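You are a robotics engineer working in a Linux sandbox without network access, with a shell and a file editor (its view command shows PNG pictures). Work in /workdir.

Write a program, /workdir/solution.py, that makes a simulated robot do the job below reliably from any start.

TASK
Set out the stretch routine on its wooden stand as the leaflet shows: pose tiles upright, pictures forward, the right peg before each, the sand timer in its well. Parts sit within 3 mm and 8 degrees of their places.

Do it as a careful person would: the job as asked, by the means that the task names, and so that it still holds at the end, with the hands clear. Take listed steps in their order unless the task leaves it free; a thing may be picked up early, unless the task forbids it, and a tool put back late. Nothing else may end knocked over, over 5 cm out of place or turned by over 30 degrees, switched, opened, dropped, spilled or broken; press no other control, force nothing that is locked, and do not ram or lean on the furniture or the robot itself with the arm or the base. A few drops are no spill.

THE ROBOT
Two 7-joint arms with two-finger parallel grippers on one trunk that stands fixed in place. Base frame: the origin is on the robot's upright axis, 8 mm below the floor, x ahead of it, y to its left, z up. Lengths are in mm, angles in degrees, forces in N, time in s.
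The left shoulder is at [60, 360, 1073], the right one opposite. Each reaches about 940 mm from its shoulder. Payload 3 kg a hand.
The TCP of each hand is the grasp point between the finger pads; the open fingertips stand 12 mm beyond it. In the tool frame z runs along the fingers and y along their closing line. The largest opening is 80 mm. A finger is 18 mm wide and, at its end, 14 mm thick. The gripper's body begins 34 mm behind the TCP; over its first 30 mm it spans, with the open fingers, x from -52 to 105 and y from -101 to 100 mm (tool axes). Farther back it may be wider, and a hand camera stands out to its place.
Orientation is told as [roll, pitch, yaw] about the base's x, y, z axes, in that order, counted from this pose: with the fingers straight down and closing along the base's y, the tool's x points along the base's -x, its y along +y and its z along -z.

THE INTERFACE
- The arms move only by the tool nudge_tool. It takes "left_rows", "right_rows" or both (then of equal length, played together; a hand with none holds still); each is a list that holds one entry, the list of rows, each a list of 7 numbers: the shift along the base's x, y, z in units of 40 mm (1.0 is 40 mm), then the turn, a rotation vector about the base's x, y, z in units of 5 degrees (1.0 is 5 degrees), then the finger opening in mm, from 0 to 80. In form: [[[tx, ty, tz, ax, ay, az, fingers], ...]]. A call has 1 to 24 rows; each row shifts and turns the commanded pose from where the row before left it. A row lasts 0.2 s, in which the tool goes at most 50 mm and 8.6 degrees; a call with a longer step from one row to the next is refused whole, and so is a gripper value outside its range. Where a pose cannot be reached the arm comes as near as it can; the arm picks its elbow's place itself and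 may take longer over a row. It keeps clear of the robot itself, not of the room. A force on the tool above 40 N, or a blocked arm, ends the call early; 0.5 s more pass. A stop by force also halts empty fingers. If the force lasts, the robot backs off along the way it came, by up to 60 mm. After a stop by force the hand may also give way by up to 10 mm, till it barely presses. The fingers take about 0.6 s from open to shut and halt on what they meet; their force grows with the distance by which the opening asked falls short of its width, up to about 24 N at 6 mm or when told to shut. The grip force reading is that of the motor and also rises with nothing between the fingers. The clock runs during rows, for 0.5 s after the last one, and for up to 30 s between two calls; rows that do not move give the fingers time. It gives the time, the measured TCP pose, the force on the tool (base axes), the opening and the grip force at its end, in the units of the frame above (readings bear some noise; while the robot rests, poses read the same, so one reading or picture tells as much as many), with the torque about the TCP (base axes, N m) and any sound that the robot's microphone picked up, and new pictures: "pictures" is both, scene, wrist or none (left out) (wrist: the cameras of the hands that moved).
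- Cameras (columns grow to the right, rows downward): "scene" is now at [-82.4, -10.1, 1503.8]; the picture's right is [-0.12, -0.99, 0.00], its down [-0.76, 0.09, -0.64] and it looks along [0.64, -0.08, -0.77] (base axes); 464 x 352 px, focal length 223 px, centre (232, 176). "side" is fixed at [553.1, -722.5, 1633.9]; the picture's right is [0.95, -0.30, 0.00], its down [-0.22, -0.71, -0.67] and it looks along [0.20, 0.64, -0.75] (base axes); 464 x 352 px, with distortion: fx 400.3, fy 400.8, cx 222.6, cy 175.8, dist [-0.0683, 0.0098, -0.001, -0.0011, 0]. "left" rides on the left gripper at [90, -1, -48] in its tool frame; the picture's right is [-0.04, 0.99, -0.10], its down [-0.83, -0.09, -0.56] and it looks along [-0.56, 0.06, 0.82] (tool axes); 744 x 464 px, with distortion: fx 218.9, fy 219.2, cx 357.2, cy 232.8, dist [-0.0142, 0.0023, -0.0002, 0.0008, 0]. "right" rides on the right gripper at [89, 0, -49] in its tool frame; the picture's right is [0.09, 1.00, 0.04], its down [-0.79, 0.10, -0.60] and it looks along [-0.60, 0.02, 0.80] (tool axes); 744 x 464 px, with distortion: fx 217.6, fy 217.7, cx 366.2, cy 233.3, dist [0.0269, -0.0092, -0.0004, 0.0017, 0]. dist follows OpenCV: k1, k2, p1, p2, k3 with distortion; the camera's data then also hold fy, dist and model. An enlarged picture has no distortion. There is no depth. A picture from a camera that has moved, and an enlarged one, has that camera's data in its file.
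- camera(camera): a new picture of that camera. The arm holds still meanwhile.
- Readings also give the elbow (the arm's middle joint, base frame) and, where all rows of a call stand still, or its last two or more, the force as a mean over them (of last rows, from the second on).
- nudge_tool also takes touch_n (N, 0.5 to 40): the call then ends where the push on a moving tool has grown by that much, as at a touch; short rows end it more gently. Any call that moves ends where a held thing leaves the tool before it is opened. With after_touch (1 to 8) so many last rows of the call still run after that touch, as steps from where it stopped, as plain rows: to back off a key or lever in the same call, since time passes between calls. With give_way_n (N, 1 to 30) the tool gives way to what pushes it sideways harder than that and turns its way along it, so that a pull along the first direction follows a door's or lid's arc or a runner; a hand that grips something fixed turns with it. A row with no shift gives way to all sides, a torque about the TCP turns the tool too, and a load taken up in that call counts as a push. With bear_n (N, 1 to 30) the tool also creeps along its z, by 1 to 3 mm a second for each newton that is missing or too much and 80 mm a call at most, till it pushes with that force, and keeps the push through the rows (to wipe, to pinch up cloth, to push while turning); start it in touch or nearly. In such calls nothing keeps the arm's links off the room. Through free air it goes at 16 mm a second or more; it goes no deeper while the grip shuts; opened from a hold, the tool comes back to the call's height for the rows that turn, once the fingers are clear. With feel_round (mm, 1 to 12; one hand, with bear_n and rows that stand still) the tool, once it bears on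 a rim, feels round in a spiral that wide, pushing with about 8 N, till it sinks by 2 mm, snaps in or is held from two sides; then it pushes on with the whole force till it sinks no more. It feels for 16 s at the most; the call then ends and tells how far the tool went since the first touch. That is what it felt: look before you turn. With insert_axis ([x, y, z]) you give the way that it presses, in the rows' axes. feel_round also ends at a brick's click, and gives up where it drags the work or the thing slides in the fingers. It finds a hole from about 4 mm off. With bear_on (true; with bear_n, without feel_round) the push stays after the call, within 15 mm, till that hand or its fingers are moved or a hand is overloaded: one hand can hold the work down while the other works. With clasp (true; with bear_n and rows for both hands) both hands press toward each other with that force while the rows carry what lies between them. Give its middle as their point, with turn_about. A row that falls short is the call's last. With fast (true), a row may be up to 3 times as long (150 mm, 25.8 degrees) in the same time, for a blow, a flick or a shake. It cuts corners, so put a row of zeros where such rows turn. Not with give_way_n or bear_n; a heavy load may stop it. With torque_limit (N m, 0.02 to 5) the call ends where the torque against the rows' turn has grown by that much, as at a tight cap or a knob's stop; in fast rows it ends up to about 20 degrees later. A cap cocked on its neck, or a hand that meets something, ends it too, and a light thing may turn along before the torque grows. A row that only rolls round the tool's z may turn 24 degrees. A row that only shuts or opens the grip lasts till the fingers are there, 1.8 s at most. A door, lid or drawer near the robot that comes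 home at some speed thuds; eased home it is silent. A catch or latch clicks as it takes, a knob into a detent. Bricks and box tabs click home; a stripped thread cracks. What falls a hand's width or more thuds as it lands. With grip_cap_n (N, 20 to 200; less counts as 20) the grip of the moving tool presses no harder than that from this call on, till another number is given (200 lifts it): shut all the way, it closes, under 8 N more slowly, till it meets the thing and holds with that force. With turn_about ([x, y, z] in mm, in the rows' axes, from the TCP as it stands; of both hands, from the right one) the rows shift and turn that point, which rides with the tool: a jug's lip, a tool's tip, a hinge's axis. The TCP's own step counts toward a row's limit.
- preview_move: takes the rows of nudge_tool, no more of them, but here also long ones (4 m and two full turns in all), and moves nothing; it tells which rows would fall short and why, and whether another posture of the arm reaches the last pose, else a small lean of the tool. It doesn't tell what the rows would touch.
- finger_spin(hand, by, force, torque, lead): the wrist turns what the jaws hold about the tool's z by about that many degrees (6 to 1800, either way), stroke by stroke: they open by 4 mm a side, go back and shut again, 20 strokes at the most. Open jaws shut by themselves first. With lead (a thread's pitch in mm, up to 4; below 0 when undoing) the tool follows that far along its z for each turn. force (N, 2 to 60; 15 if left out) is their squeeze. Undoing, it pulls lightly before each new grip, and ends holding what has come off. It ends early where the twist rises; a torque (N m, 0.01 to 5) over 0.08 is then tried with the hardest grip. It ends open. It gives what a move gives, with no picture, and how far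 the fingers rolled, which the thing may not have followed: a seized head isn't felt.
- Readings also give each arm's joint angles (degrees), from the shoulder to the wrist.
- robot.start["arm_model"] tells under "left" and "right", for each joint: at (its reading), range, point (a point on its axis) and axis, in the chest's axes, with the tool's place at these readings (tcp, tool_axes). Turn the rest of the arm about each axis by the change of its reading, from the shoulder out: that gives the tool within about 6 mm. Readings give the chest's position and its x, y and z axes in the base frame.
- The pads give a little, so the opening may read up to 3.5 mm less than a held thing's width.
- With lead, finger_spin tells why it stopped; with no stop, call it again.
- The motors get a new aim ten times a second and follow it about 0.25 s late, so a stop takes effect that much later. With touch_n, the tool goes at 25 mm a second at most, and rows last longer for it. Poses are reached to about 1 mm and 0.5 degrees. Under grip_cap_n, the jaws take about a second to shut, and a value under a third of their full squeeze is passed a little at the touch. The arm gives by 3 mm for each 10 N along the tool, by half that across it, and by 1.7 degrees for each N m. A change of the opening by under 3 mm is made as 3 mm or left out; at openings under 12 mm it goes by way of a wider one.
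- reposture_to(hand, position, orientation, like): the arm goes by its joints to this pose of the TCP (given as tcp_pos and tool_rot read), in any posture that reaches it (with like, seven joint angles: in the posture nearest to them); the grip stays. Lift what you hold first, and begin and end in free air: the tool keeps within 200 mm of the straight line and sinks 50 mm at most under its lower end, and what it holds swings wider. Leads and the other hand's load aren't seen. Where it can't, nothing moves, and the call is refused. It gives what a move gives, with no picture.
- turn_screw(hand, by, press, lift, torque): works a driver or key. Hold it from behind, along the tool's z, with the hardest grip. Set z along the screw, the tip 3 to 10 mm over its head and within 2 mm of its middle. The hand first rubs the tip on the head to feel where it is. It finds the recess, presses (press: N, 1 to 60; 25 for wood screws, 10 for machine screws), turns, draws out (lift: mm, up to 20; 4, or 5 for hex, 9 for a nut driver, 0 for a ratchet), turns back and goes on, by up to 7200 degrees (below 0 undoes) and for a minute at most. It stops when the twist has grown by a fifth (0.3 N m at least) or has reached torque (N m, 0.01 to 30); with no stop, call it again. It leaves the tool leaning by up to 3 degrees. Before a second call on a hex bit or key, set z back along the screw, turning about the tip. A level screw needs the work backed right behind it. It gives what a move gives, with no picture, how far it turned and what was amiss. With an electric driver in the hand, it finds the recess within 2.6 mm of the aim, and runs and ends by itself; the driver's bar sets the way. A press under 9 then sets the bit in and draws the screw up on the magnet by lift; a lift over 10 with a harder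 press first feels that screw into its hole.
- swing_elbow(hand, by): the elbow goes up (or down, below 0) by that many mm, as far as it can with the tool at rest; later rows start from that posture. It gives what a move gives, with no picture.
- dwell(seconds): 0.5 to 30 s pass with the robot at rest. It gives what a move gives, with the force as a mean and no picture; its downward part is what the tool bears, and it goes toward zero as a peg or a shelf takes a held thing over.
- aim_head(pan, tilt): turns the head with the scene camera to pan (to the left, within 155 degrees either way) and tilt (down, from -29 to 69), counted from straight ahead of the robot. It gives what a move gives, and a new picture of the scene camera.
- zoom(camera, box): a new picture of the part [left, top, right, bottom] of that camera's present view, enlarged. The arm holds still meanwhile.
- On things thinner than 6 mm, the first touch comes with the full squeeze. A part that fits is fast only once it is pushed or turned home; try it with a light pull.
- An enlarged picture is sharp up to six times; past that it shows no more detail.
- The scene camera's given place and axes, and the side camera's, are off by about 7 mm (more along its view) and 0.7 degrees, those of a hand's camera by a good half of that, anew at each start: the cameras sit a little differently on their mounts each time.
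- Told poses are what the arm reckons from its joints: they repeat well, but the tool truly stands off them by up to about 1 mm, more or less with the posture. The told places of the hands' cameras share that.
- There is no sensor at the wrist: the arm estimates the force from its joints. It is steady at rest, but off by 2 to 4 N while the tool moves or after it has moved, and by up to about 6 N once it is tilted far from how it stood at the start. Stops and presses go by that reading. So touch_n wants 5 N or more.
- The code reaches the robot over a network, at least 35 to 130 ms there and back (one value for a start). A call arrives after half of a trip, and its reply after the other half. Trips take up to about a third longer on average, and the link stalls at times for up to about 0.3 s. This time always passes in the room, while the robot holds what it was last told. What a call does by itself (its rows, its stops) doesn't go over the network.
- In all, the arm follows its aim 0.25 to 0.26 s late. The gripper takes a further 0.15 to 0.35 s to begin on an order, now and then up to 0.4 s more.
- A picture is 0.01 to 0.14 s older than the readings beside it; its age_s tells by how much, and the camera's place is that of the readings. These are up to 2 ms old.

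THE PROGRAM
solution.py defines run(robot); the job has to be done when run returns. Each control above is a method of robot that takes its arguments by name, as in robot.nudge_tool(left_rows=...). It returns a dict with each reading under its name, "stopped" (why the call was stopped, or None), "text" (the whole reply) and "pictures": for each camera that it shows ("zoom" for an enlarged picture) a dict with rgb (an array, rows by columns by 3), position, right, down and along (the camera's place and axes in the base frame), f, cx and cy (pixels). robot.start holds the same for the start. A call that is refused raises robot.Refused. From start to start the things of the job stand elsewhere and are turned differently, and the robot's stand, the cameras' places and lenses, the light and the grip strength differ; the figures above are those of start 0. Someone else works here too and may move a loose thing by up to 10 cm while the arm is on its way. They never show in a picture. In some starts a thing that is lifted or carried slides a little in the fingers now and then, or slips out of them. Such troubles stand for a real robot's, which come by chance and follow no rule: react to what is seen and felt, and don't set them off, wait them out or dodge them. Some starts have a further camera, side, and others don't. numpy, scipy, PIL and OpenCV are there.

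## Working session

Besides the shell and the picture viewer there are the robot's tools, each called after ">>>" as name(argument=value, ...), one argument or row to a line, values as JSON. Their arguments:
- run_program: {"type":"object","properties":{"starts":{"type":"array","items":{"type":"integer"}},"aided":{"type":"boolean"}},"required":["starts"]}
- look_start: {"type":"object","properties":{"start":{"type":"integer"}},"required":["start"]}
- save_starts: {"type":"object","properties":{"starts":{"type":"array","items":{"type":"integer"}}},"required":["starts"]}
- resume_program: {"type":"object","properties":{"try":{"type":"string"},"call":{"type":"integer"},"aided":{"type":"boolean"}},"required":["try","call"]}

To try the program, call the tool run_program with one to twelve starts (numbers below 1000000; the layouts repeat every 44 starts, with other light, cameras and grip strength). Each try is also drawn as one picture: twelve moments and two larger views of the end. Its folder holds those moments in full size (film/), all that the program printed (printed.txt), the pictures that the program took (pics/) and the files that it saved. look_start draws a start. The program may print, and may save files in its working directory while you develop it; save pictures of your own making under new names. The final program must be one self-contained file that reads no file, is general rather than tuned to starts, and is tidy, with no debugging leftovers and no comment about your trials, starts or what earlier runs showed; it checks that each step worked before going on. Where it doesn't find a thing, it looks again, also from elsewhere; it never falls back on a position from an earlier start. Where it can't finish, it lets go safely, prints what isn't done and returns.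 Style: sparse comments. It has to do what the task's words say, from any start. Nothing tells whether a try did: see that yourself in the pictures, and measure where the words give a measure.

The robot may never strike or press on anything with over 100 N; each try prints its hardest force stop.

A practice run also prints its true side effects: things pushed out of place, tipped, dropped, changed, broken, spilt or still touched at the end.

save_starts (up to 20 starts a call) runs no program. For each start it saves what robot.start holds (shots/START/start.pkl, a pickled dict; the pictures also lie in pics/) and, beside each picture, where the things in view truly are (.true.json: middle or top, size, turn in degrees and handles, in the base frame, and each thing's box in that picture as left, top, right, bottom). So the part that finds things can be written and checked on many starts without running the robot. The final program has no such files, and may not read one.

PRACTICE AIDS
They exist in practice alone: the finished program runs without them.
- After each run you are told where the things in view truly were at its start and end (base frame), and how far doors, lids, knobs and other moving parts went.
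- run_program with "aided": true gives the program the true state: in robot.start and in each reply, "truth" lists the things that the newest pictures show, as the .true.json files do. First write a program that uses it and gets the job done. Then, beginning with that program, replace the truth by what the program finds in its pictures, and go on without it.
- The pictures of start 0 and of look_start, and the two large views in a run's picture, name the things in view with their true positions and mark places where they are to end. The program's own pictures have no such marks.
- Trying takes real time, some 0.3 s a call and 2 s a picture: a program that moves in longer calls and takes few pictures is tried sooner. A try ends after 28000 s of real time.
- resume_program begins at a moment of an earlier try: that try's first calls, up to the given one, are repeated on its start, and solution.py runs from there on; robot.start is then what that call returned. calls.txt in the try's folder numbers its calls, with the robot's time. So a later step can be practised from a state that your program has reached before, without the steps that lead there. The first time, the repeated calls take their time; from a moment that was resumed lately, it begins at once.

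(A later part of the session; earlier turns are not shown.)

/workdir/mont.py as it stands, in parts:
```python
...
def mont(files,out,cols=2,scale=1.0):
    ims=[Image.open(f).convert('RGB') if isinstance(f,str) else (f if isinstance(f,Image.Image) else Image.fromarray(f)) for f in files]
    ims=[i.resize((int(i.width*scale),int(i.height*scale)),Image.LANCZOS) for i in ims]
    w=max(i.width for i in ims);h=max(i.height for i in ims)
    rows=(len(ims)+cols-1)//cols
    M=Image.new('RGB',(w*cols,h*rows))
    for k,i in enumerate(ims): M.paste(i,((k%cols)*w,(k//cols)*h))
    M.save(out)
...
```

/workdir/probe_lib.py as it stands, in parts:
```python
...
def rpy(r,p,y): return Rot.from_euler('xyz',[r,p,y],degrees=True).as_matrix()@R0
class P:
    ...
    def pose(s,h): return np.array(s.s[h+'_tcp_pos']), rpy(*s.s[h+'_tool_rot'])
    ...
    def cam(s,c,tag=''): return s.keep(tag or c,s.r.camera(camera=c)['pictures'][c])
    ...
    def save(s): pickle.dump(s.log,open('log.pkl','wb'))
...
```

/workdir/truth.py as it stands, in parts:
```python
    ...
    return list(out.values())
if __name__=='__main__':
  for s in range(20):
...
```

View /workdir/tmp/c.png

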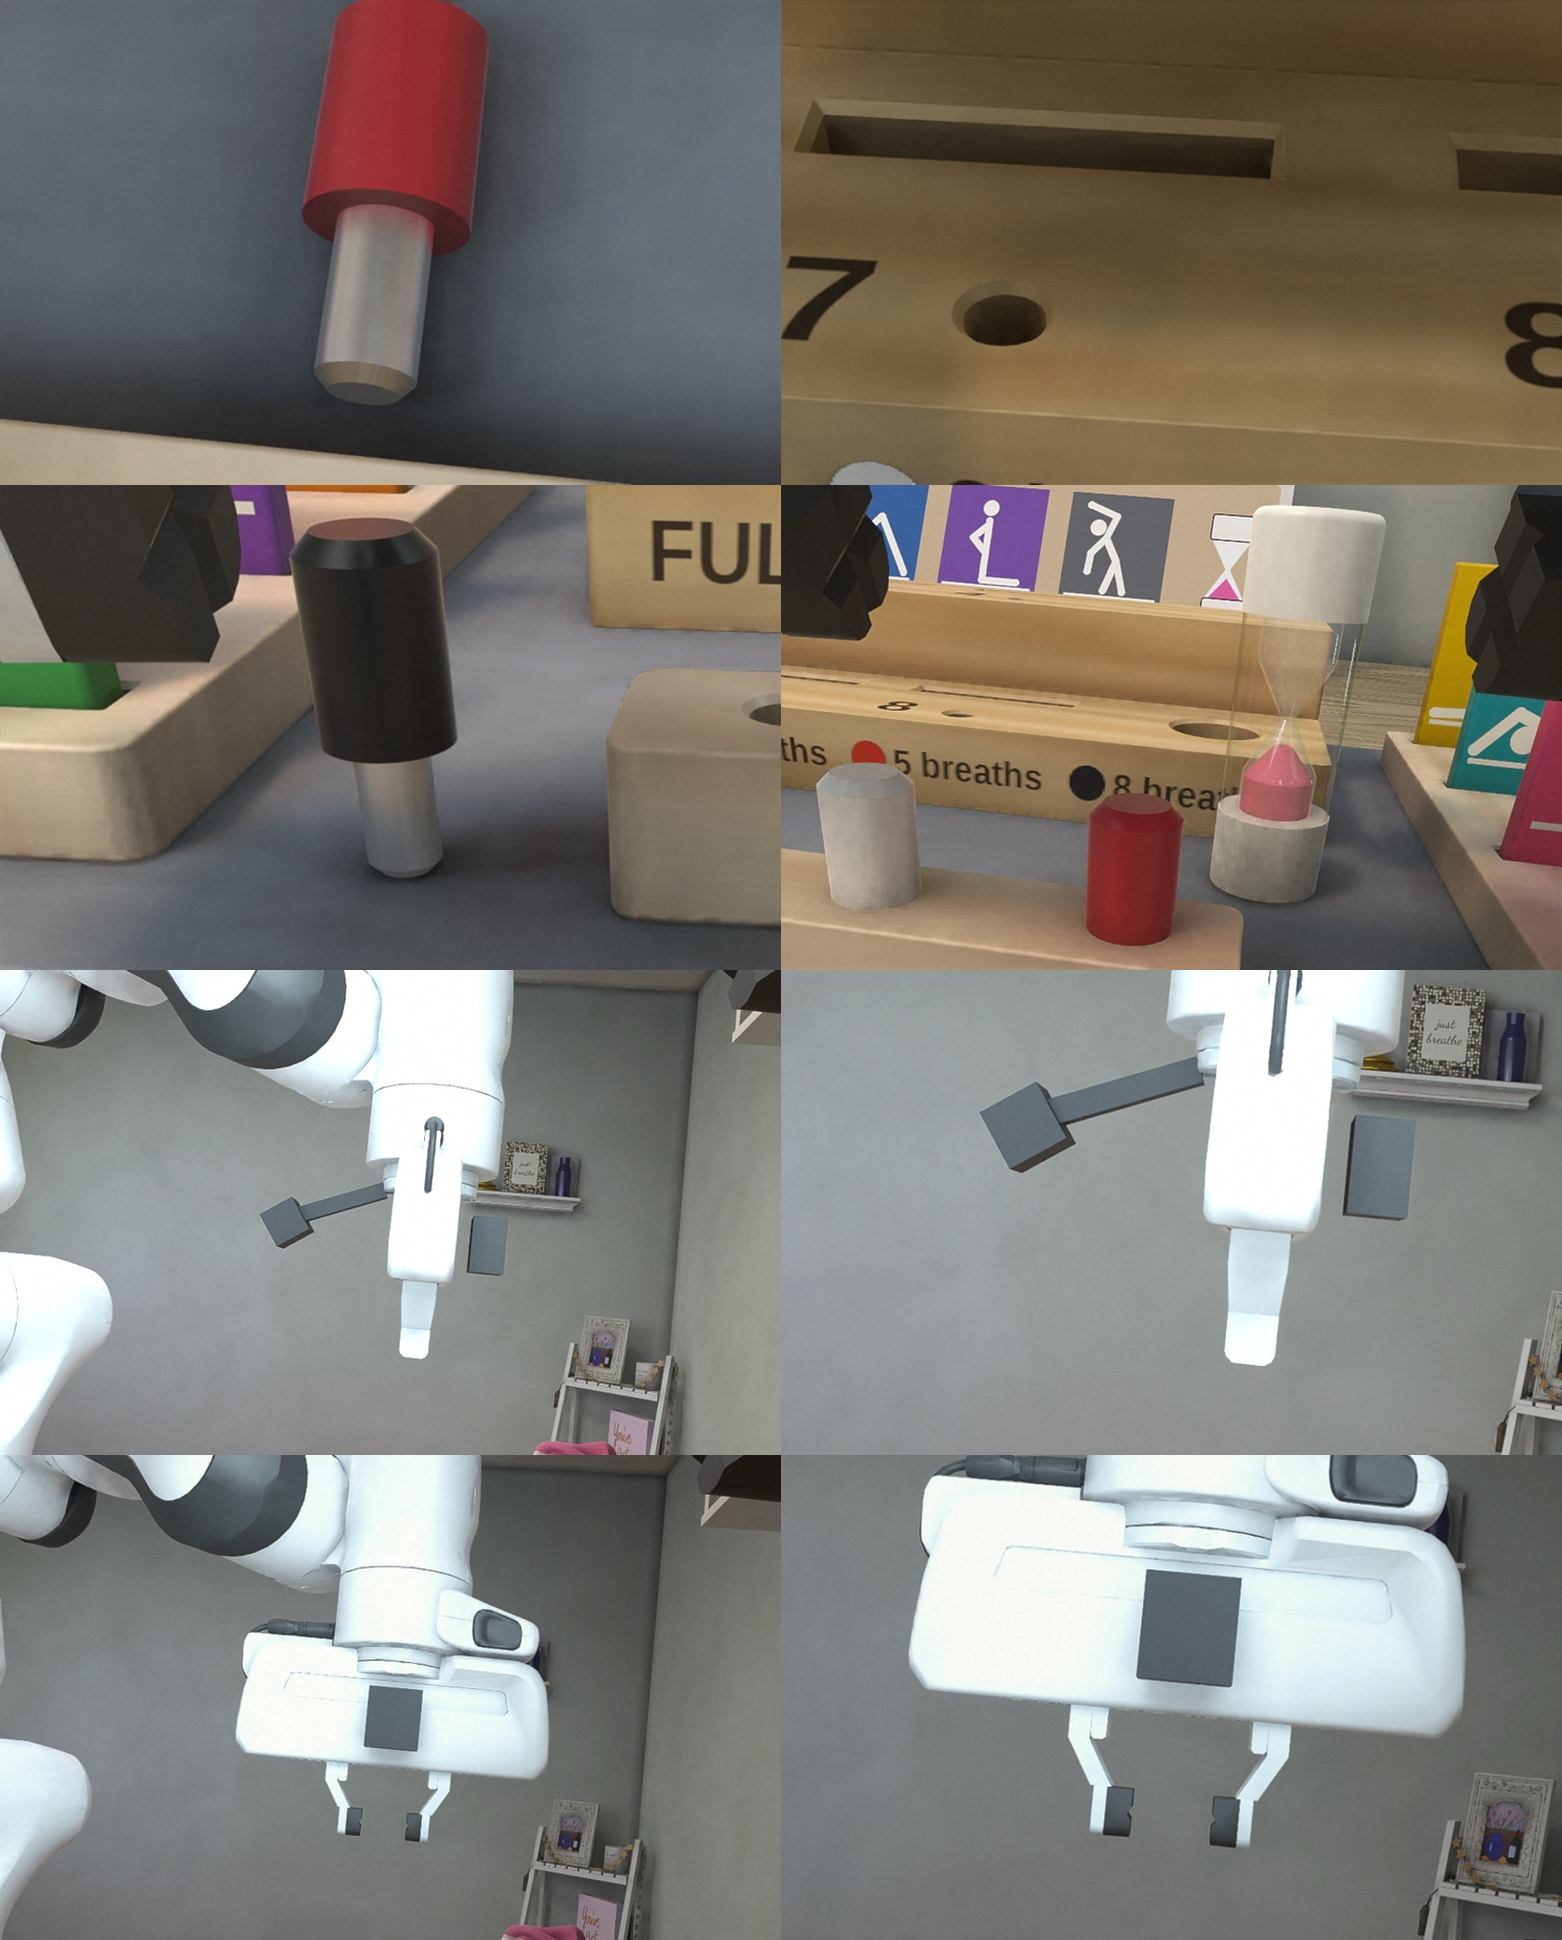

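```bash
cd /workdir; cat > geo.py <<'EOF'
import numpy as np, cv2, pickle
from scipy.spatial.transform import Rotation as Rot
np.set_printoptions(precision=2,suppress=True,linewidth=160)
def T(p=(0,0,0),R=np.eye(3)):
    M=np.eye(4); M[:3,:3]=R; M[:3,3]=p; return M
def tw(q): return T(q[:3],Rot.from_rotvec(q[3:],degrees=True).as_matrix())
def ap(M,X): return np.asarray(X,float)@M[:3,:3].T+M[:3,3]
class V:
    def __init__(s,pic):
        s.rgb=pic['rgb'].astype(np.float32); s.pic=pic
        R=np.array([pic['right'],pic['down'],pic['along']]).T
        s.T0=T(pic['position'],Rot.from_matrix(R).as_matrix()); s.D=np.eye(4)
        s.f=np.array([pic['f'],pic.get('fy',pic['f'])]); s.c=np.array([pic['cx'],pic['cy']])-.5
        s.dist=pic.get('dist')
    @property
    def T(s): return s.T0@s.D
    def proj(s,X):
        P=ap(np.linalg.inv(s.T),X); xy=P[...,:2]/np.maximum(P[...,2:],1)
        if s.dist is not None:
            k1,k2,p1,p2,k3=s.dist; x,y=xy[...,0],xy[...,1]; r=np.minimum(x*x+y*y,5)
            g=1+k1*r+k2*r*r
            xy=np.stack([x*g+2*p1*x*y+p2*(r+2*x*x),y*g+p1*(r+2*y*y)+2*p2*x*y],-1)
        return xy*s.f+s.c
    def sample(s,uv): 
        uv=uv.astype(np.float32); return cv2.remap(s.rgb,uv[...,0],uv[...,1],cv2.INTER_LINEAR)
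    def top(s,K,x0,x1,y0,y1,z,res):
        xs=np.arange(x1,x0,-res); ys=np.arange(y1,y0,-res)
        G=np.stack([*np.meshgrid(xs,ys,indexing='ij'),np.full((len(xs),len(ys)),z)],-1)
        return s.sample(s.proj(ap(K,G))),G
def grid(im,G,step=20):
    im=np.clip(im,0,255).astype(np.uint8).copy(); xs=G[:,0,0]; ys=G[0,:,1]
    for x in np.arange(np.ceil(xs.min()/step)*step,xs.max(),step):
        i=abs(xs-x).argmin(); im[i,::4]=(0,255,255); cv2.putText(im,str(int(x)),(0,i),0,.4,(255,255,255))
    for y in np.arange(np.ceil(ys.min()/step)*step,ys.max(),step):
        i=abs(ys-y).argmin(); im[::4,i]=(0,255,255); cv2.putText(im,str(int(y)),(i,10),0,.4,(255,255,255))
    return im
EOF
python3 -c "
from geo import *; from mont import *
L=pickle.load(open('runs/005_start9/log.pkl','rb'))
K=tw([648.1,14,814,0,0,-4.3])
ims=[]
for i in (2,10):
    v=V(L[i]['pic'])
    a,G=v.top(K,60,135,-200,200,48,.3); b,H=v.top(K,-10,60,-200,200,24,.3)
    ims.append(grid(np.vstack([a,b])*1.3,np.vstack([G,H])))
mont(ims,'tmp/c.png',1)
print({k:v for k,v in L[0]['pic'].items() if k!='rgb'});print({k:v for k,v in L[1]['pic'].items() if k!='rgb'},L[1]['pic']['rgb'].shape)
"
```

```text
{'position': array([ 639.3,   29.5, 1034.4]), 'right': array([-0.03,  1.  ,  0.  ]), 'down': array([0.85, 0.02, 0.53]), 'along': array([ 0.53,  0.02, -0.85]), 'f': 215.9, 'cx': 375.4, 'cy': 240.0, 'fy': 215.3, 'dist': array([ 0.02,  0.  ,  0.  , -0.  ,  0.  ]), 'model': 'radial', 'age_s': 0.026}
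{'position': array([ 639.2,   29.3, 1033.8]), 'right': array([-0.03,  1.  ,  0.  ]), 'down': array([0.85, 0.02, 0.53]), 'along': array([ 0.53,  0.02, -0.85]), 'f': 471.7, 'cx': 362.0, 'cy': 374.2, 'age_s': 0.026} (462, 744, 3)
```

View /workdir/tmp/c.png

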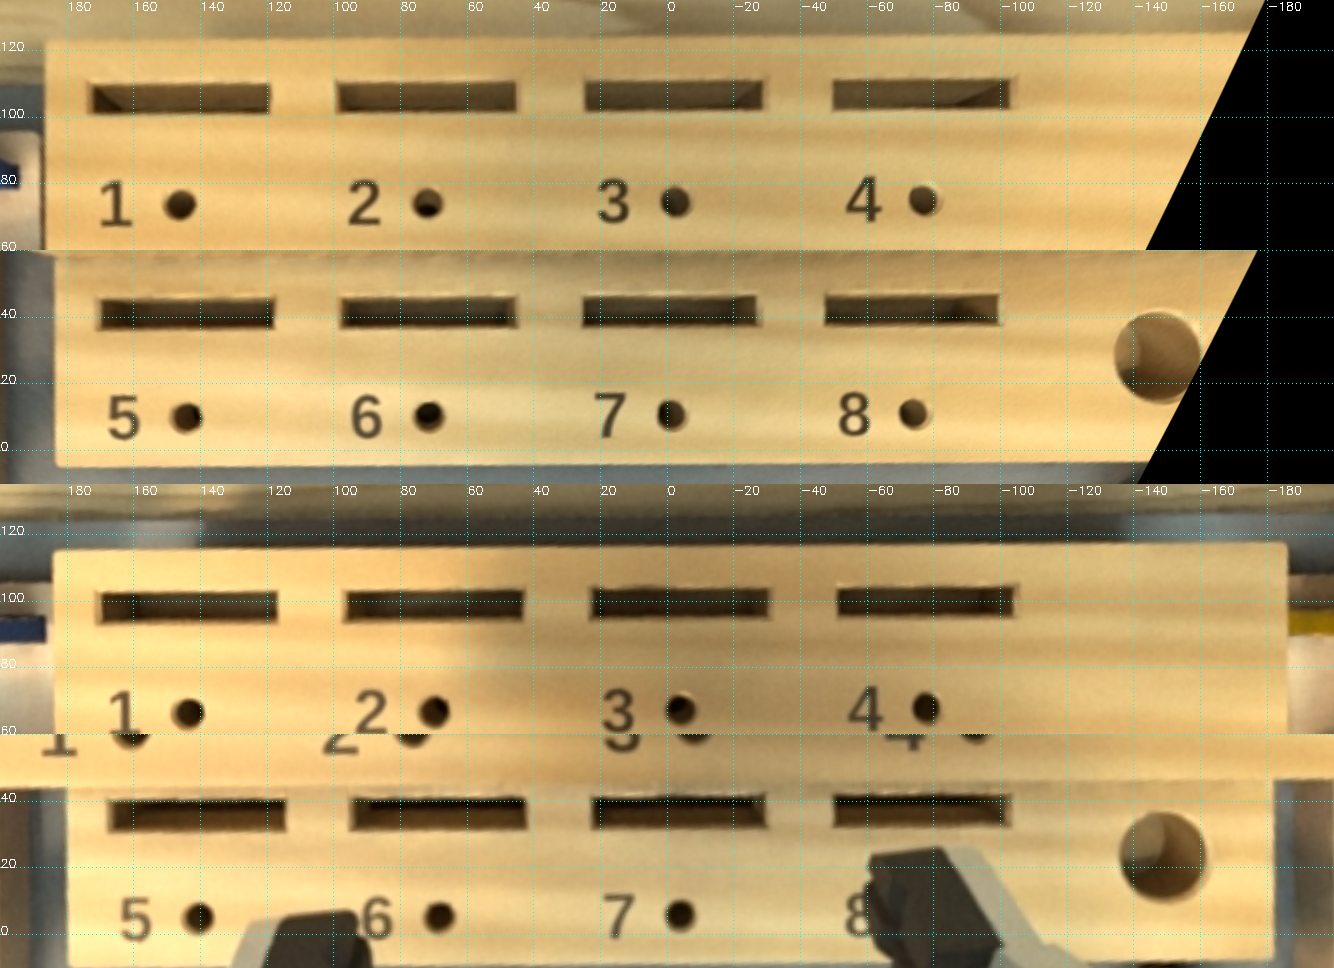

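```bash
cd /workdir; cat > ba.py <<'EOF'
from geo import *; from mont import *
from scipy.optimize import least_squares
L=pickle.load(open('runs/005_start9/log.pkl','rb'))
K=tw([648.1,14,814,0,0,-4.3])
def digit(v,K,P,rad):
    res=.2; h=rad+11
    a,G=v.top(K,P[0]-h,P[0]+h,P[1]-h,P[1]+h,P[2],res)
    g=a[...,:2].mean(2)
    bg=cv2.morphologyEx(cv2.GaussianBlur(g,(0,0),2),cv2.MORPH_CLOSE,cv2.getStructuringElement(cv2.MORPH_RECT,(31,31)))
    d=1-g/np.maximum(bg,1)
    n,lab,st,c=cv2.connectedComponentsWithStats((d>.3).astype(np.uint8))
    best=None
    for i in range(1,n):
        w,hh,A=st[i,2]*res,st[i,3]*res,st[i,4]*res*res
        if 8<w<12 and 12.5<hh<16 and 30<A<110:
            m=cv2.dilate((lab==i).astype(np.uint8),np.ones((11,11)))>0
            ring=(cv2.dilate(m.astype(np.uint8),np.ones((11,11)))>0)&~m
            B=np.c_[np.ones(ring.sum()),G[ring][:,:2]-P[:2]]; co=np.linalg.lstsq(B,g[ring],rcond=None)[0]
            if (g[ring]/(B@co)).min()<.8: continue
            wgt=1-g[m]/(np.c_[np.ones(m.sum()),G[m][:,:2]-P[:2]]@co)
            X=(G[m]*wgt[:,None]).sum(0)/wgt.sum()
            if np.linalg.norm(X-P)<rad: best=X
    return best
D=np.array([[x,y+19,z] for x,z in((70,49),(7,24)) for y in(145,71,-3,-77)],float)
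ids=[i for i,l in enumerate(L) if l['tag'] in('leftz','rightz')]+[0,2,4,6,8,10,12,22,24,26,28,30,32,34]
Vs={i:V(L[i]['pic']) for i in range(len(L))}
he=np.zeros((2,6)); off=np.zeros(4)
c0={i:Vs[i].c.copy() for i in Vs}
def setp(q):
    for i,v in Vs.items():
        v.D=tw(q[24:30] if i<22 else q[30:36]); v.c=c0[i]+(q[36:38] if v.dist is not None else 0)
    return q[:24].reshape(8,3)
q=np.r_[D.ravel(),he.ravel(),0,0]
for it,rad in enumerate((9,3,2)):
    D=setp(q); obs=[]
    for i in ids:
        for k in range(8):
            X=digit(Vs[i],K,D[k],rad)
            if X is not None: obs.append((i,k,Vs[i].proj(ap(K,X)),np.linalg.norm(ap(K,X)-Vs[i].T[:3,3])/Vs[i].f[0]*(1 if Vs[i].dist is None else .4)))
    def res(q):
        D=setp(q); return np.r_[np.concatenate([(Vs[i].proj(ap(K,D[k]))-u)*s for i,k,u,s in obs]),q[24:36]*np.tile([.05]*3+[.5]*3,2)]
    r=least_squares(res,q,loss='soft_l1',f_scale=.5); q=r.x
    print(len(obs),r.fun.std(),q[24:])
D=setp(q); print(D)
for i in ids:
    e=np.array([(Vs[i].proj(ap(K,D[k]))-u)*s for j,k,u,s in obs if j==i])
    if len(e) and Vs[i].dist is None: print(i,len(e),e.mean(0),e.std(0))
pickle.dump((q,K),open('tmp/ba.pkl','wb'))
EOF
python3 ba.py
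```

```text
180 0.16604519767393222 [-0.32 -3.34 -4.03 -0.19 -0.03  0.44  1.94  1.21 -1.77 -0.    0.42 -0.17  0.02  0.07]
180 0.16675458912110785 [-0.32 -3.34 -4.03 -0.19 -0.03  0.44  1.95  1.23 -1.77  0.    0.42 -0.17  0.03  0.08]
180 0.16677882424956803 [-0.32 -3.34 -4.03 -0.19 -0.03  0.44  1.95  1.23 -1.77  0.    0.42 -0.17  0.03  0.08]
[[ 69.78 164.37  51.73]
 [ 70.16  89.82  51.87]
 [ 70.19  15.16  51.86]
 [ 69.95 -59.21  51.82]
 [  6.45 164.17  23.87]
 [  5.79  90.34  23.72]
 [  7.56  15.58  23.72]
 [  5.91 -58.59  23.47]]
1 7 [0.01 0.21] [0.05 0.04]
3 6 [-0.02  0.24] [0.06 0.07]
5 6 [-0.08 -0.3 ] [0.1  0.06]
7 6 [-0.01  0.22] [0.08 0.05]
9 7 [ 0.04 -0.23] [0.05 0.05]
11 5 [ 0.08 -0.34] [0.07 0.06]
13 4 [0.09 0.07] [0.09 0.07]
23 7 [-0.24 -0.16] [0.13 0.1 ]
25 6 [0.28 0.08] [0.11 0.03]
27 6 [ 0.02 -0.25] [0.08 0.05]
29 7 [ 0.06 -0.05] [0.09 0.03]
31 7 [0.03 0.36] [0.17 0.08]
33 5 [-0.15 -0.15] [0.08 0.08]
35 4 [-0.17  0.18] [0.06 0.1 ]
```

```bash
cd /workdir; cat > ba2.py <<'EOF'
exec(open('ba.py').read().split('for i in ids:\n    e=')[0].replace("print(len(obs),r.fun.std(),q[24:])","pass").replace('print(D)',''))
q[36:]=0; D=setp(q)
for i in ids:
    o=[(k,u,s) for j,k,u,s in obs if j==i]; v=Vs[i]; T0=v.T0.copy()
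    def res(p):
        v.T0=T0@tw(p); return np.r_[np.concatenate([(v.proj(ap(K,D[k]))-u)*s/.05 for k,u,s in o]),p/np.r_[[.4]*3,[.05]*3]]
    res(least_squares(res,np.zeros(6)).x)
def blobs(v,z,x0,x1):
    res=.1
    a,G=v.top(K,x0,x1,-170,180,z,res); g=a[...,:2].mean(2)
    bg=cv2.morphologyEx(cv2.GaussianBlur(g,(0,0),8),cv2.MORPH_CLOSE,np.ones((141,141)))
    n,lab,st,c=cv2.connectedComponentsWithStats((g<.65*bg).astype(np.uint8))
    for i in range(1,n):
        w,h,A=st[i,2]*res,st[i,3]*res,st[i,4]*res*res
        m=lab==i
        if (50<w<58 and 7<h<12) or (7<w<11 and 7<h<11): print('   ',G[m].mean(0)[:2],round(np.median(m.sum(1)[m.any(1)])*res if w>40 else w,1),round(np.median(m.sum(0)[m.any(0)])*res if w>40 else h,1))
if __name__=='__main__':
  for i in (2,11,33):
    print(i,ap(np.linalg.inv(K),Vs[i].T[:3,3]))
    blobs(Vs[i],23.7-1,-5,50) if i==2 else blobs(Vs[i],51.8-1,58,116)
  ims=[]
  a,G=Vs[15].top(K,-135,135,130,320,15,.4);ims.append(grid(a*1.3,G))
  a,G=Vs[16].top(K,-135,135,130,320,15,.4);ims.append(grid(a*1.3,G))
  a,G=Vs[38].top(K,-135,135,-320,-130,0,.4);ims.append(grid(a*1.3,G))
  a,G=Vs[14].top(K,-135,135,0,190,18,.4);ims.append(grid(a*1.3,G))
  a,G=Vs[36].top(K,-135,135,-220,-30,23.7,.4);ims.append(grid(a*1.3,G))
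  a,G=Vs[36].top(K,-135,135,-220,-30,51.8,.4);ims.append(grid(a*1.3,G))
  mont(ims,'tmp/c.png',3)
EOF
python3 ba2.py
```

```text
2 [ 25.92  74.14 196.12]
    [ 37.74 145.29] 53.5 9.0
    [37.65 70.95] 53.6 9.2
    [37.43 -2.77] 53.2 9.2
    [ 37.36 -76.92] 52.7 8.9
    [  5.97 145.45] 9.7 9.1
    [ 5.77 71.03] 9.5 9.4
    [ 5.75 -3.14] 8.8 9.3
    [  5.64 -77.17] 8.6 9.2
11 [105.97  24.73 221.18]
    [102.1   71.24] 53.4 9.6
    [102.35  -3.27] 53.3 8.9
    [ 69.89 145.54] 10.1 9.7
    [69.93 71.11] 9.5 9.7
    [70.16 -3.17] 9.0 9.4
    [ 69.84 -77.41] 8.9 9.8
33 [ 99.93  27.12 217.88]
    [102.11  71.46] 53.3 9.3
    [102.26  -3.26] 53.3 8.8
    [102.16 -77.46] 53.3 8.8
    [ 69.97 145.28] 9.1 9.7
    [69.93 71.11] 9.5 9.7
    [69.83 -3.09] 8.9 9.6
    [ 69.96 -77.35] 9.0 9.4
```

View /workdir/tmp/c.png

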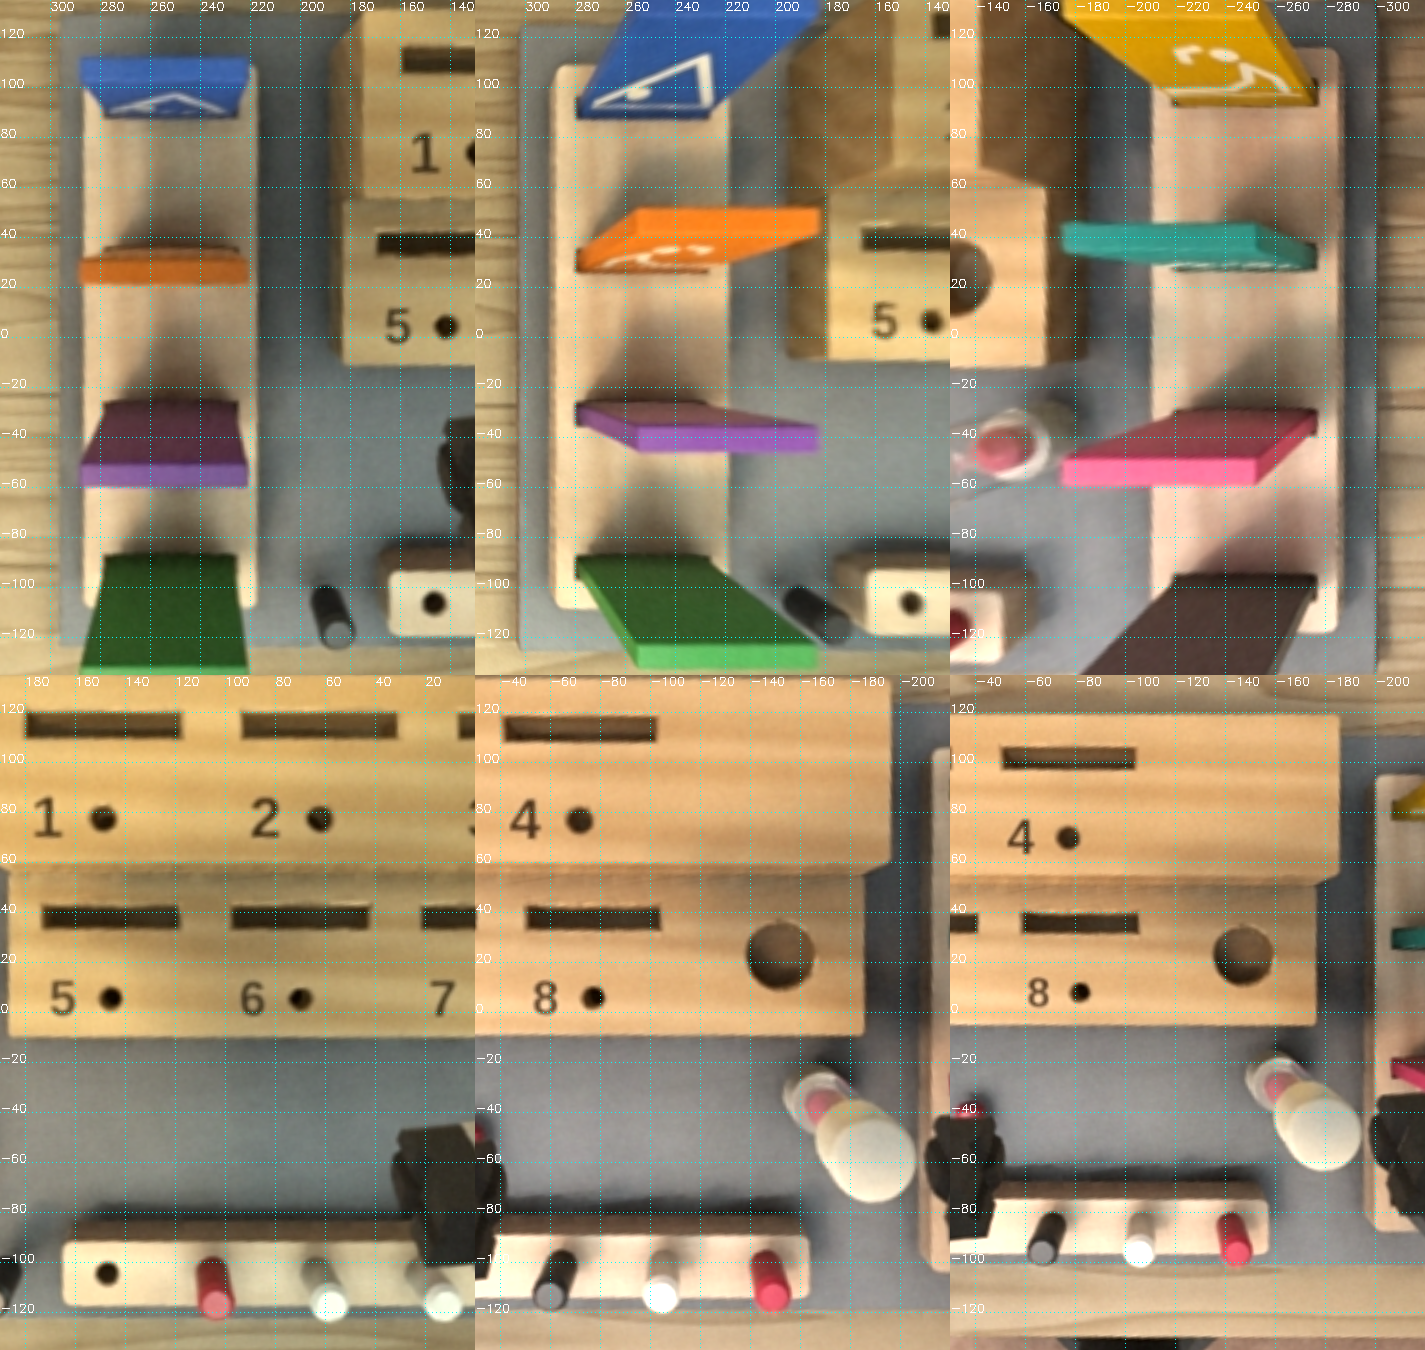

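```bash
cd /workdir; cat probe_lib.py > solution.py; cat >> solution.py <<'EOF'
def run(robot):
    import builtins
    p=P(robot)
    RK=Rot.from_euler('z',-4.3,degrees=True).as_matrix(); O=np.array([648.1,14,814])
    def K(x,y,z): return O+RK@np.array([x,y,z])
    def ori(t,tw): return RK@Rot.from_euler('y',-t,degrees=True).as_matrix()@rpy(0,0,tw)
    def go(*a,**k):
        pr=builtins.print; builtins.print=lambda *a:None
        p.go(*a,**k); builtins.print=pr
    def show(tag):
        q,R=p.pose('left'); print(tag,(RK.T@(q-O)).round(1),p.s['left_tool_rot'],p.s['left_force'],p.s['left_width'],p.s['left_finger_force'],p.s['stopped'],p.s['time_s'])
    def dw(t=.5): p.s=robot.dwell(seconds=t)
    def fine(X,R):
        for i in range(3):
            go('left',X,R); dw()
            if np.linalg.norm(p.pose('left')[0]-X)<.25: break
    h='left'
    go('right',[450,-500,1100])
    t=time.time(); r=robot.preview_move(left_rows=[[[2,0,-2,0,0,0,80],[0,0,0,0,0,30,80],[8,0,0,0,0,0,80]]]); print({k:v for k,v in r.items()},time.time()-t)
    t=time.time(); r=robot.preview_move(left_rows=[[[2,0,-2,0,0,0,80],[0,0,0,0,0,-30,80]]]); print(r,time.time()-t)
    go(h,K(0,200,200),ori(15,-90)); R=ori(35,-180)
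    go(h,K(-93,252,150),R,w=66); show('arrive')
    for i in range(3): dw(); show('dw')
    for i in range(3): go(h,K(-93,252,150),R); show('go'); dw(); show('dw')
    go(h,K(-93,252,63),R,step=15); fine(K(-93,252,63),R); show('pre')
    p.s=robot.nudge_tool(left_rows=[[[0,0,0,0,0,0,40]]]); p.w[h]=40; show('grip')
    go(h,K(-93,252,170),R,step=15); go(h,K(38,145,170),R)
    for dx,dy in[(0,0),(1.2,0),(-1.2,0),(2,0),(-2,0),(0,1.2),(0,-1.2),(0,2),(0,-2),(3,0),(0,0)]:
        go(h,K(38+dx,145+dy,24+60+4),R,step=15); fine(K(38+dx,145+dy,24+60+4),R)
        if dx==dy==0: p.cam(h)
        go(h,K(38+dx,145+dy,24+60-22),R,step=2.5,touch_n=7); show(f'tile {dx} {dy}')
    dw(); show('dw'); print(p.s['text'][-300:])
    p.s=robot.nudge_tool(left_rows=[[[0,0,0,0,0,0,60]]]); p.w[h]=60; show('open')
    go(h,K(38,145,170),R,step=15)
    X=np.array([551,126,814+31.]); go(h,X+[0,0,140],R,w=26); go(h,X,R,step=15); fine(X,R); p.cam(h)
    p.s=robot.nudge_tool(left_rows=[[[0,0,0,0,0,0,0]]]); p.w[h]=0; show('grip')
    go(h,X+[0,0,100],R,step=15); go(h,K(70,-3,130),R)
    for dx,dy in[(0,0),(1.5,0),(-1.5,0),(2.5,0),(-2.5,0),(0,1.5),(0,-1.5),(0,2.5),(0,-2.5),(3.5,0),(0,0)]:
        go(h,K(70+dx,-3+dy,52+27+4),R,step=15); fine(K(70+dx,-3+dy,52+27+4),R)
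        if dx==dy==0: p.cam(h)
        go(h,K(70+dx,-3+dy,52+27-18),R,step=2.5,touch_n=7); show(f'peg {dx} {dy}')
    p.s=robot.nudge_tool(left_rows=[[[0,0,0,0,0,0,24]]]); p.w[h]=24; show('open')
    go(h,K(70,-3,170),R,step=15)
    go(h,K(-35,0,170),ori(0,-180),w=0); go(h,K(-30,30,30),step=15); go(h,K(-5,30,30),step=2,touch_n=20); show('push stand')
    go(h,K(-35,30,30)); go(h,K(-70,30,25));  go(h,K(-95,30,25),step=2,touch_n=15); show('push strip'); go(h,K(-60,30,25));go(h,K(-60,30,170))
    p.save()
EOF
```

```text
(no output)
```

>>> run_program(
  starts=[9],
  aided=true,
)

```text
start 9: the program ran to its end; ended at 244 s after 219 calls; force stops 1, the hardest at 40 N; side effects: none; picture: runs/006_start9/film.png
truly, at the start (base frame, mm): cobra pose tile middle [598.0, -235.0, 853.0], turned -94.0 degrees; left twist pose tile middle [698.0, 263.0, 853.0], turned -94.0 degrees; right twist pose tile middle [722.0, -244.0, 853.0], turned -94.0 degrees; half plank pose tile middle [574.0, 272.0, 853.0], turned -94.0 degrees; child pose tile middle [660.0, -240.0, 853.0], turned -94.0 degrees; down dog pose tile middle [760.0, 258.0, 853.0], turned -94.0 degrees; tall kneeling pose tile middle [636.0, 268.0, 853.0], turned -94.0 degrees; side bend pose tile middle [537.0, -230.0, 853.0], turned -94.0 degrees; breath peg middle [551.0, 126.0, 835.0], turned -94.0 degrees; breath peg middle [545.0, 43.0, 835.0], turned -94.0 degrees; breath peg middle [536.0, -83.0, 835.0], turned -94.0 degrees; breath peg middle [556.0, 210.0, 831.0], turned 163.0 degrees; breath peg middle [539.0, -41.0, 835.0], turned -94.0 degrees; breath peg middle [532.0, -125.0, 835.0], turned -94.0 degrees; breath peg middle [548.0, 85.0, 835.0], turned -94.0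 degrees; breath peg middle [579.0, 0.0, 821.0], turned 84.0 degrees
truly, at the end (base frame, mm): cobra pose tile middle [598.0, -235.0, 853.0], turned -94.0 degrees; left twist pose tile middle [698.0, 263.0, 853.0], turned -94.0 degrees; right twist pose tile middle [722.0, -244.0, 853.0], turned -94.0 degrees; half plank pose tile middle [710.0, 155.0, 858.0], turned -95.0 degrees; child pose tile middle [660.0, -240.0, 853.0], turned -94.0 degrees; down dog pose tile middle [760.0, 258.0, 853.0], turned -94.0 degrees; tall kneeling pose tile middle [636.0, 268.0, 853.0], turned -94.0 degrees; side bend pose tile middle [537.0, -230.0, 853.0], turned -94.0 degrees; breath peg middle [727.0, 4.0, 869.0], turned -95.0 degrees; breath peg middle [545.0, 43.0, 835.0], turned -94.0 degrees; breath peg middle [536.0, -83.0, 835.0], turned -94.0 degrees; breath peg middle [556.0, 210.0, 831.0], turned 163.0 degrees; breath peg middle [539.0, -41.0, 835.0], turned -94.0 degrees; breath peg middle [532.0, -125.0, 835.0], turned -94.0 degrees; breath peg middle [548.0, 85.0, 835.0], turned -94.0 degrees; breath peg middle [579.0, 0.0, 821.0], turned 84.0 degrees
.3 stopped in row 9 (left hand): the force on the tool changed by as much as was asked; the commanded pose now lies on the row's line, as far along as the tool got 160.0
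peg 2.5 0 [73.1 -2.8 80.4] [0.5, 34.9, 176.2] [2.0, -2.2, 2.5] 13.2 23.5 stopped in row 4 (left hand): the force on the tool changed by as much as was asked; the commanded pose now lies on the row's line, as far along as the tool got 168.0
peg -2.5 0 [67.8 -3.7 79.2] [0.2, 35.6, 175.6] [2.9, -3.0, 3.9] 13.2 24.4 stopped in row 5 (left hand): the force on the tool changed by as much as was asked; the commanded pose now lies on the row's line, as far along as the tool got 176.0
peg 0 1.5 [69.9 -3.1 67.2] [-0.2, 35.0, 175.5] [2.0, -5.8, 5.4] 13.2 24.1 stopped in row 9 (left hand): the force on the tool changed by as much as was asked; the commanded pose now lies on the row's line, as far along as the tool got 184.7
peg 0 -1.5 [69.6 -3.7 67.3] [-0.3, 35.1, 175.7] [1.5, -2.0, 2.5] 13.2 24.0 stopped in row 9 (left hand): the force on the tool changed by as much as was asked; the commanded pose now lies on the row's line, as far along as the tool got 193.8
peg 0 2.5 [70.4 -0.3 80.1] [0.1, 34.8, 175.6] [1.0, -2.3, 3.5] 13.2 24.1 stopped in row 4 (left hand): the force on the tool changed by as much as was asked; the commanded pose now lies on the row's line, as far along as the tool got 201.8
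peg 0 -2.5 [70.6 -4.6 78.8] [0.0, 35.3, 175.6] [0.5, -2.3, 4.8] 13.2 24.2 stopped in row 4 (left hand): the force on the tool changed by as much as was asked; the commanded pose now lies on the row's line, as far along as the tool got 209.7
peg 3.5 0 [73.1 -2.4 80.1] [0.1, 35.0, 175.9] [0.5, -3.2, 3.2] 13.2 24.1 stopped in row 5 (left hand): the force on the tool changed by as much as was asked; the commanded pose now lies on the row's line, as far along as the tool got 217.6
peg 0 0 [69.6 -2.9 67.2] [-0.2, 35.2, 175.4] [1.1, -2.1, 5.2] 13.2 23.9 stopped in row 9 (left hand): the force on the tool changed by as much as was asked; the commanded pose now lies on the row's line, as far along as the tool got 226.5
open [69.5 -3.  67.2] [-0.2, 35.2, 175.4] [0.5, -2.1, 5.1] 24.1 0.0 None 227.6
push stand [-7.7 29.3 30.3] [0.0, -0.3, 175.7] [-7.9, 1.3, 2.0] 0.0 18.9 None 237.1
push strip [-82.9  29.1  25.6] [0.1, 0.4, 176.1] [2.6, -1.8, 1.0] 0.0 18.7 stopped in row 10 (left hand): the force on the tool changed by as much as was asked; the commanded pose now lies on the row's line, as far along as the tool got 241.4
```

```bash
cd /workdir; sed 's/(left hand): the force on the tool changed by as much as was asked; the commanded pose now lies on the row.s line, as far along as the tool got/touch/' runs/006_start9/printed.txt | head -42 | cut -c1-1200
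```

```text
{'stopped': None, 'text': 'left hand would fall short: row 3 (row 3: joint 7 at its end (1 is at the shoulder); short by 243.0 mm and 0.0 degrees; no clear posture reaches the last pose from here)', 'left hand would fall short': 'row 3 (row 3: joint 7 at its end (1 is at the shoulder); short by 243.0 mm and 0.0 degrees; no clear posture reaches the last pose from here)', 'truth': [{'name': 'cobra pose tile', 'centre': [598.0, -235.0, 853.0], 'size': [52.0, 8.0, 72.0], 'yaw': -94.0, 'tilt': 0, 'foot_top_z': [817.0, 889.0]}, {'name': 'left twist pose tile', 'centre': [698.0, 263.0, 853.0], 'size': [52.0, 8.0, 72.0], 'yaw': -94.0, 'tilt': 0, 'foot_top_z': [817.0, 889.0]}, {'name': 'right twist pose tile', 'centre': [722.0, -244.0, 853.0], 'size': [52.0, 8.0, 72.0], 'yaw': -94.0, 'tilt': 0, 'foot_top_z': [817.0, 889.0]}, {'name': 'half plank pose tile', 'centre': [574.0, 272.0, 853.0], 'size': [52.0, 8.0, 72.0], 'yaw': -94.0, 'tilt': 0, 'foot_top_z': [817.0, 889.0]}, {'name': 'child pose tile', 'centre': [660.0, -240.0, 853.0], 'size': [52.0, 8.0, 72.0], 'yaw': -94.0, 'tilt': 0, 'foot_top_z': [817.0, 889.0]}, {'name': 'down dog pose tile', 'centre': [760.0, 258.0, 853.0], 'size': [52.0
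{'stopped': None, 'text': 'every row is in reach', 'every row is in reach': '', 'truth': [{'name': 'cobra pose tile', 'centre': [598.0, -235.0, 853.0], 'size': [52.0, 8.0, 72.0], 'yaw': -94.0, 'tilt': 0, 'foot_top_z': [817.0, 889.0]}, {'name': 'left twist pose tile', 'centre': [698.0, 263.0, 853.0], 'size': [52.0, 8.0, 72.0], 'yaw': -94.0, 'tilt': 0, 'foot_top_z': [817.0, 889.0]}, {'name': 'right twist pose tile', 'centre': [722.0, -244.0, 853.0], 'size': [52.0, 8.0, 72.0], 'yaw': -94.0, 'tilt': 0, 'foot_top_z': [817.0, 889.0]}, {'name': 'half plank pose tile', 'centre': [574.0, 272.0, 853.0], 'size': [52.0, 8.0, 72.0], 'yaw': -94.0, 'tilt': 0, 'foot_top_z': [817.0, 889.0]}, {'name': 'child pose tile', 'centre': [660.0, -240.0, 853.0], 'size': [52.0, 8.0, 72.0], 'yaw': -94.0, 'tilt': 0, 'foot_top_z': [817.0, 889.0]}, {'name': 'down dog pose tile', 'centre': [760.0, 258.0, 853.0], 'size': [52.0, 8.0, 72.0], 'yaw': -94.0, 'tilt': 0, 'foot_top_z': [817.0, 889.0]}, {'name': 'tall kneeling pose tile', 'centre': [636.0, 268.0, 853.0], 'size': [52.0, 8.0, 72.0], 'yaw': -94.0, 'tilt': 0, 'foot_top_z': [817.0, 889.0]}, {'name': 'side bend pose tile', 'centre': [537.0, -230.0, 853.0], 'size'
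arrive [-93.1 251.7 151.5] [-0.3, 35.5, 175.1] [1.8, -4.0, 3.4] 65.9 0.2 None 8.6
dw [-93.4 251.6 150.8] [-0.2, 35.4, 175.4] [1.3, -3.9, 3.3] 65.9 0.1 None 9.7
dw [-93.4 251.6 150.9] [-0.2, 35.4, 175.4] [1.3, -3.9, 3.2] 65.9 0.0 None 10.8
dw [-93.4 251.6 150.9] [-0.2, 35.4, 175.4] [1.3, -3.9, 3.2] 65.9 0.1 None 11.9
go [-93.2 252.5 149.9] [-0.1, 34.9, 175.4] [1.2, -3.7, 2.6] 65.9 0.0 None 12.7
dw [-93.2 252.5 150. ] [-0.1, 34.9, 175.4] [1.2, -3.8, 2.6] 65.9 0.1 None 13.8
go [-93.  251.3 150. ] [0.5, 34.9, 176.3] [1.9, -2.7, 2.6] 65.9 0.0 None 14.6
dw [-93.  251.4 150. ] [0.5, 34.9, 176.2] [1.8, -2.5, 2.6] 65.9 0.0 None 15.7
go [-93.  252.5 150. ] [-0.1, 34.9, 175.9] [1.5, -2.6, 2.5] 65.9 0.0 None 16.5
dw [-93.1 252.4 150. ] [-0.1, 34.9, 175.9] [1.6, -2.7, 2.4] 65.9 0.0 None 17.6
pre [-92.7 251.6  62.7] [0.0, 34.7, 176.0] [0.2, -2.4, 0.9] 65.9 0.0 None 24.9
grip [-93.6 251.3  63.3] [-0.1, 35.0, 175.9] [0.1, -2.2, 1.0] 51.9 24.1 None 26.1
tile 0 0 [ 37.7 145.   68.1] [0.0, 35.0, 175.8] [1.0, -2.6, 4.9] 51.9 24.2 stopped in row 11 touch 40.0
tile 1.2 0 [ 38.7 145.3  82. ] [-0.1, 35.0, 175.4] [0.5, -2.2, 4.5] 51.9 23.9 stopped in row 4 touch 48.0
tile -1.2 0 [ 37.1 144.8  68.1] [-0.3, 35.0, 175.7] [-0.1, -1.6, 3.5] 51.9 24.0 stopped in row 11 touch 57.2
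tile 2 0 [ 40.  144.5  83.4] [-0.3, 34.9, 175.2] [1.4, -1.7, 2.9] 51.9 24.1 stopped in row 3 touch 65.0
tile -2 0 [ 36.5 144.9  68.3] [-0.2, 35.3, 175.6] [1.7, -1.5, 5.0] 51.9 23.9 stopped in row 11 touch 74.2
tile 0 1.2 [ 38.  146.   82.8] [-0.1, 35.3, 175.6] [1.7, -3.7, 2.8] 51.9 24.5 stopped in row 5 touch 78.5
tile 0 -1.2 [ 38.3 144.6  82.9] [-0.2, 35.3, 175.6] [2.9, -4.1, 4.2] 51.9 24.5 stopped in row 4 touch 86.4
tile 0 2 [ 37.4 146.2  82.6] [0.4, 35.2, 175.8] [2.9, -4.1, 4.3] 51.9 24.0 stopped in row 5 touch 90.7
tile 0 -2 [ 37.6 143.9  82.2] [0.4, 35.1, 175.9] [0.1, -0.5, 4.4] 51.9 24.0 stopped in row 5 touch 98.7
tile 3 0 [ 40.8 144.6  84.1] [0.3, 35.1, 175.8] [-0.5, -2.0, 3.6] 51.9 23.5 stopped in row 4 touch 106.6
tile 0 0 [ 38.  145.2  68.1] [0.2, 35.1, 175.8] [1.4, -2.6, 4.1] 51.9 24.3 stopped in row 11 touch 115.9
dw [ 38.  145.1  68.1] [0.2, 35.1, 175.8] [1.5, -2.6, 4.1] 51.9 23.7 None 117.0
_torque: [-0.08, 0.04, 0.0]
right_width: 79.9
right_finger_force: 0.1
right_joint angles: [1.4, -26.0, -19.0, 139.4, -9.1, 65.6, -12.0]
right_elbow: [-8.2, -389.2, 1391.0]
chest position: [0.1, -0.0, 1073.0]
chest axes: [[1.0, 0.0, 0.0], [0.0, 1.0, 0.0], [0.0, 0.0, 1.0]]
head pan, tilt: [-0.3, 42.8]
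open [ 38.  145.1  68.1] [0.2, 35.1, 175.8] [1.4, -2.8, 3.8] 60.1 0.1 None 118.5
grip [-105.9  105.    32.1] [0.0, 35.0, 175.8] [-2.4, -1.3, 13.7] 13.2 24.5 None 131.7
peg 0 0 [69.3 -3.4 67.3] [0.1, 35.0, 175.7] [0.4, -2.4, 4.1] 13.2 23.4 stopped in row 9 touch 143.1
peg 1.5 0 [71.3 -2.8 78.9] [0.1, 34.9, 175.8] [0.3, -2.3, 1.8] 13.2 24.2 stopped in row 5 touch 151.1
peg -1.5 0 [68.9 -3.5 67.2] [-0.2, 35.3, 175.4] [2.3, -2.8, 4.0] 13.2 24.3 stopped in row 9 touch 160.0
peg 2.5 0 [73.1 -2.8 80.4] [0.5, 34.9, 176.2] [2.0, -2.2, 2.5] 13.2 23.5 stopped in row 4 touch 168.0
peg -2.5 0 [67.8 -3.7 79.2] [0.2, 35.6, 175.6] [2.9, -3.0, 3.9] 13.2 24.4 stopped in row 5 touch 176.0
peg 0 1.5 [69.9 -3.1 67.2] [-0.2, 35.0, 175.5] [2.0, -5.8, 5.4] 13.2 24.1 stopped in row 9 touch 184.7
```

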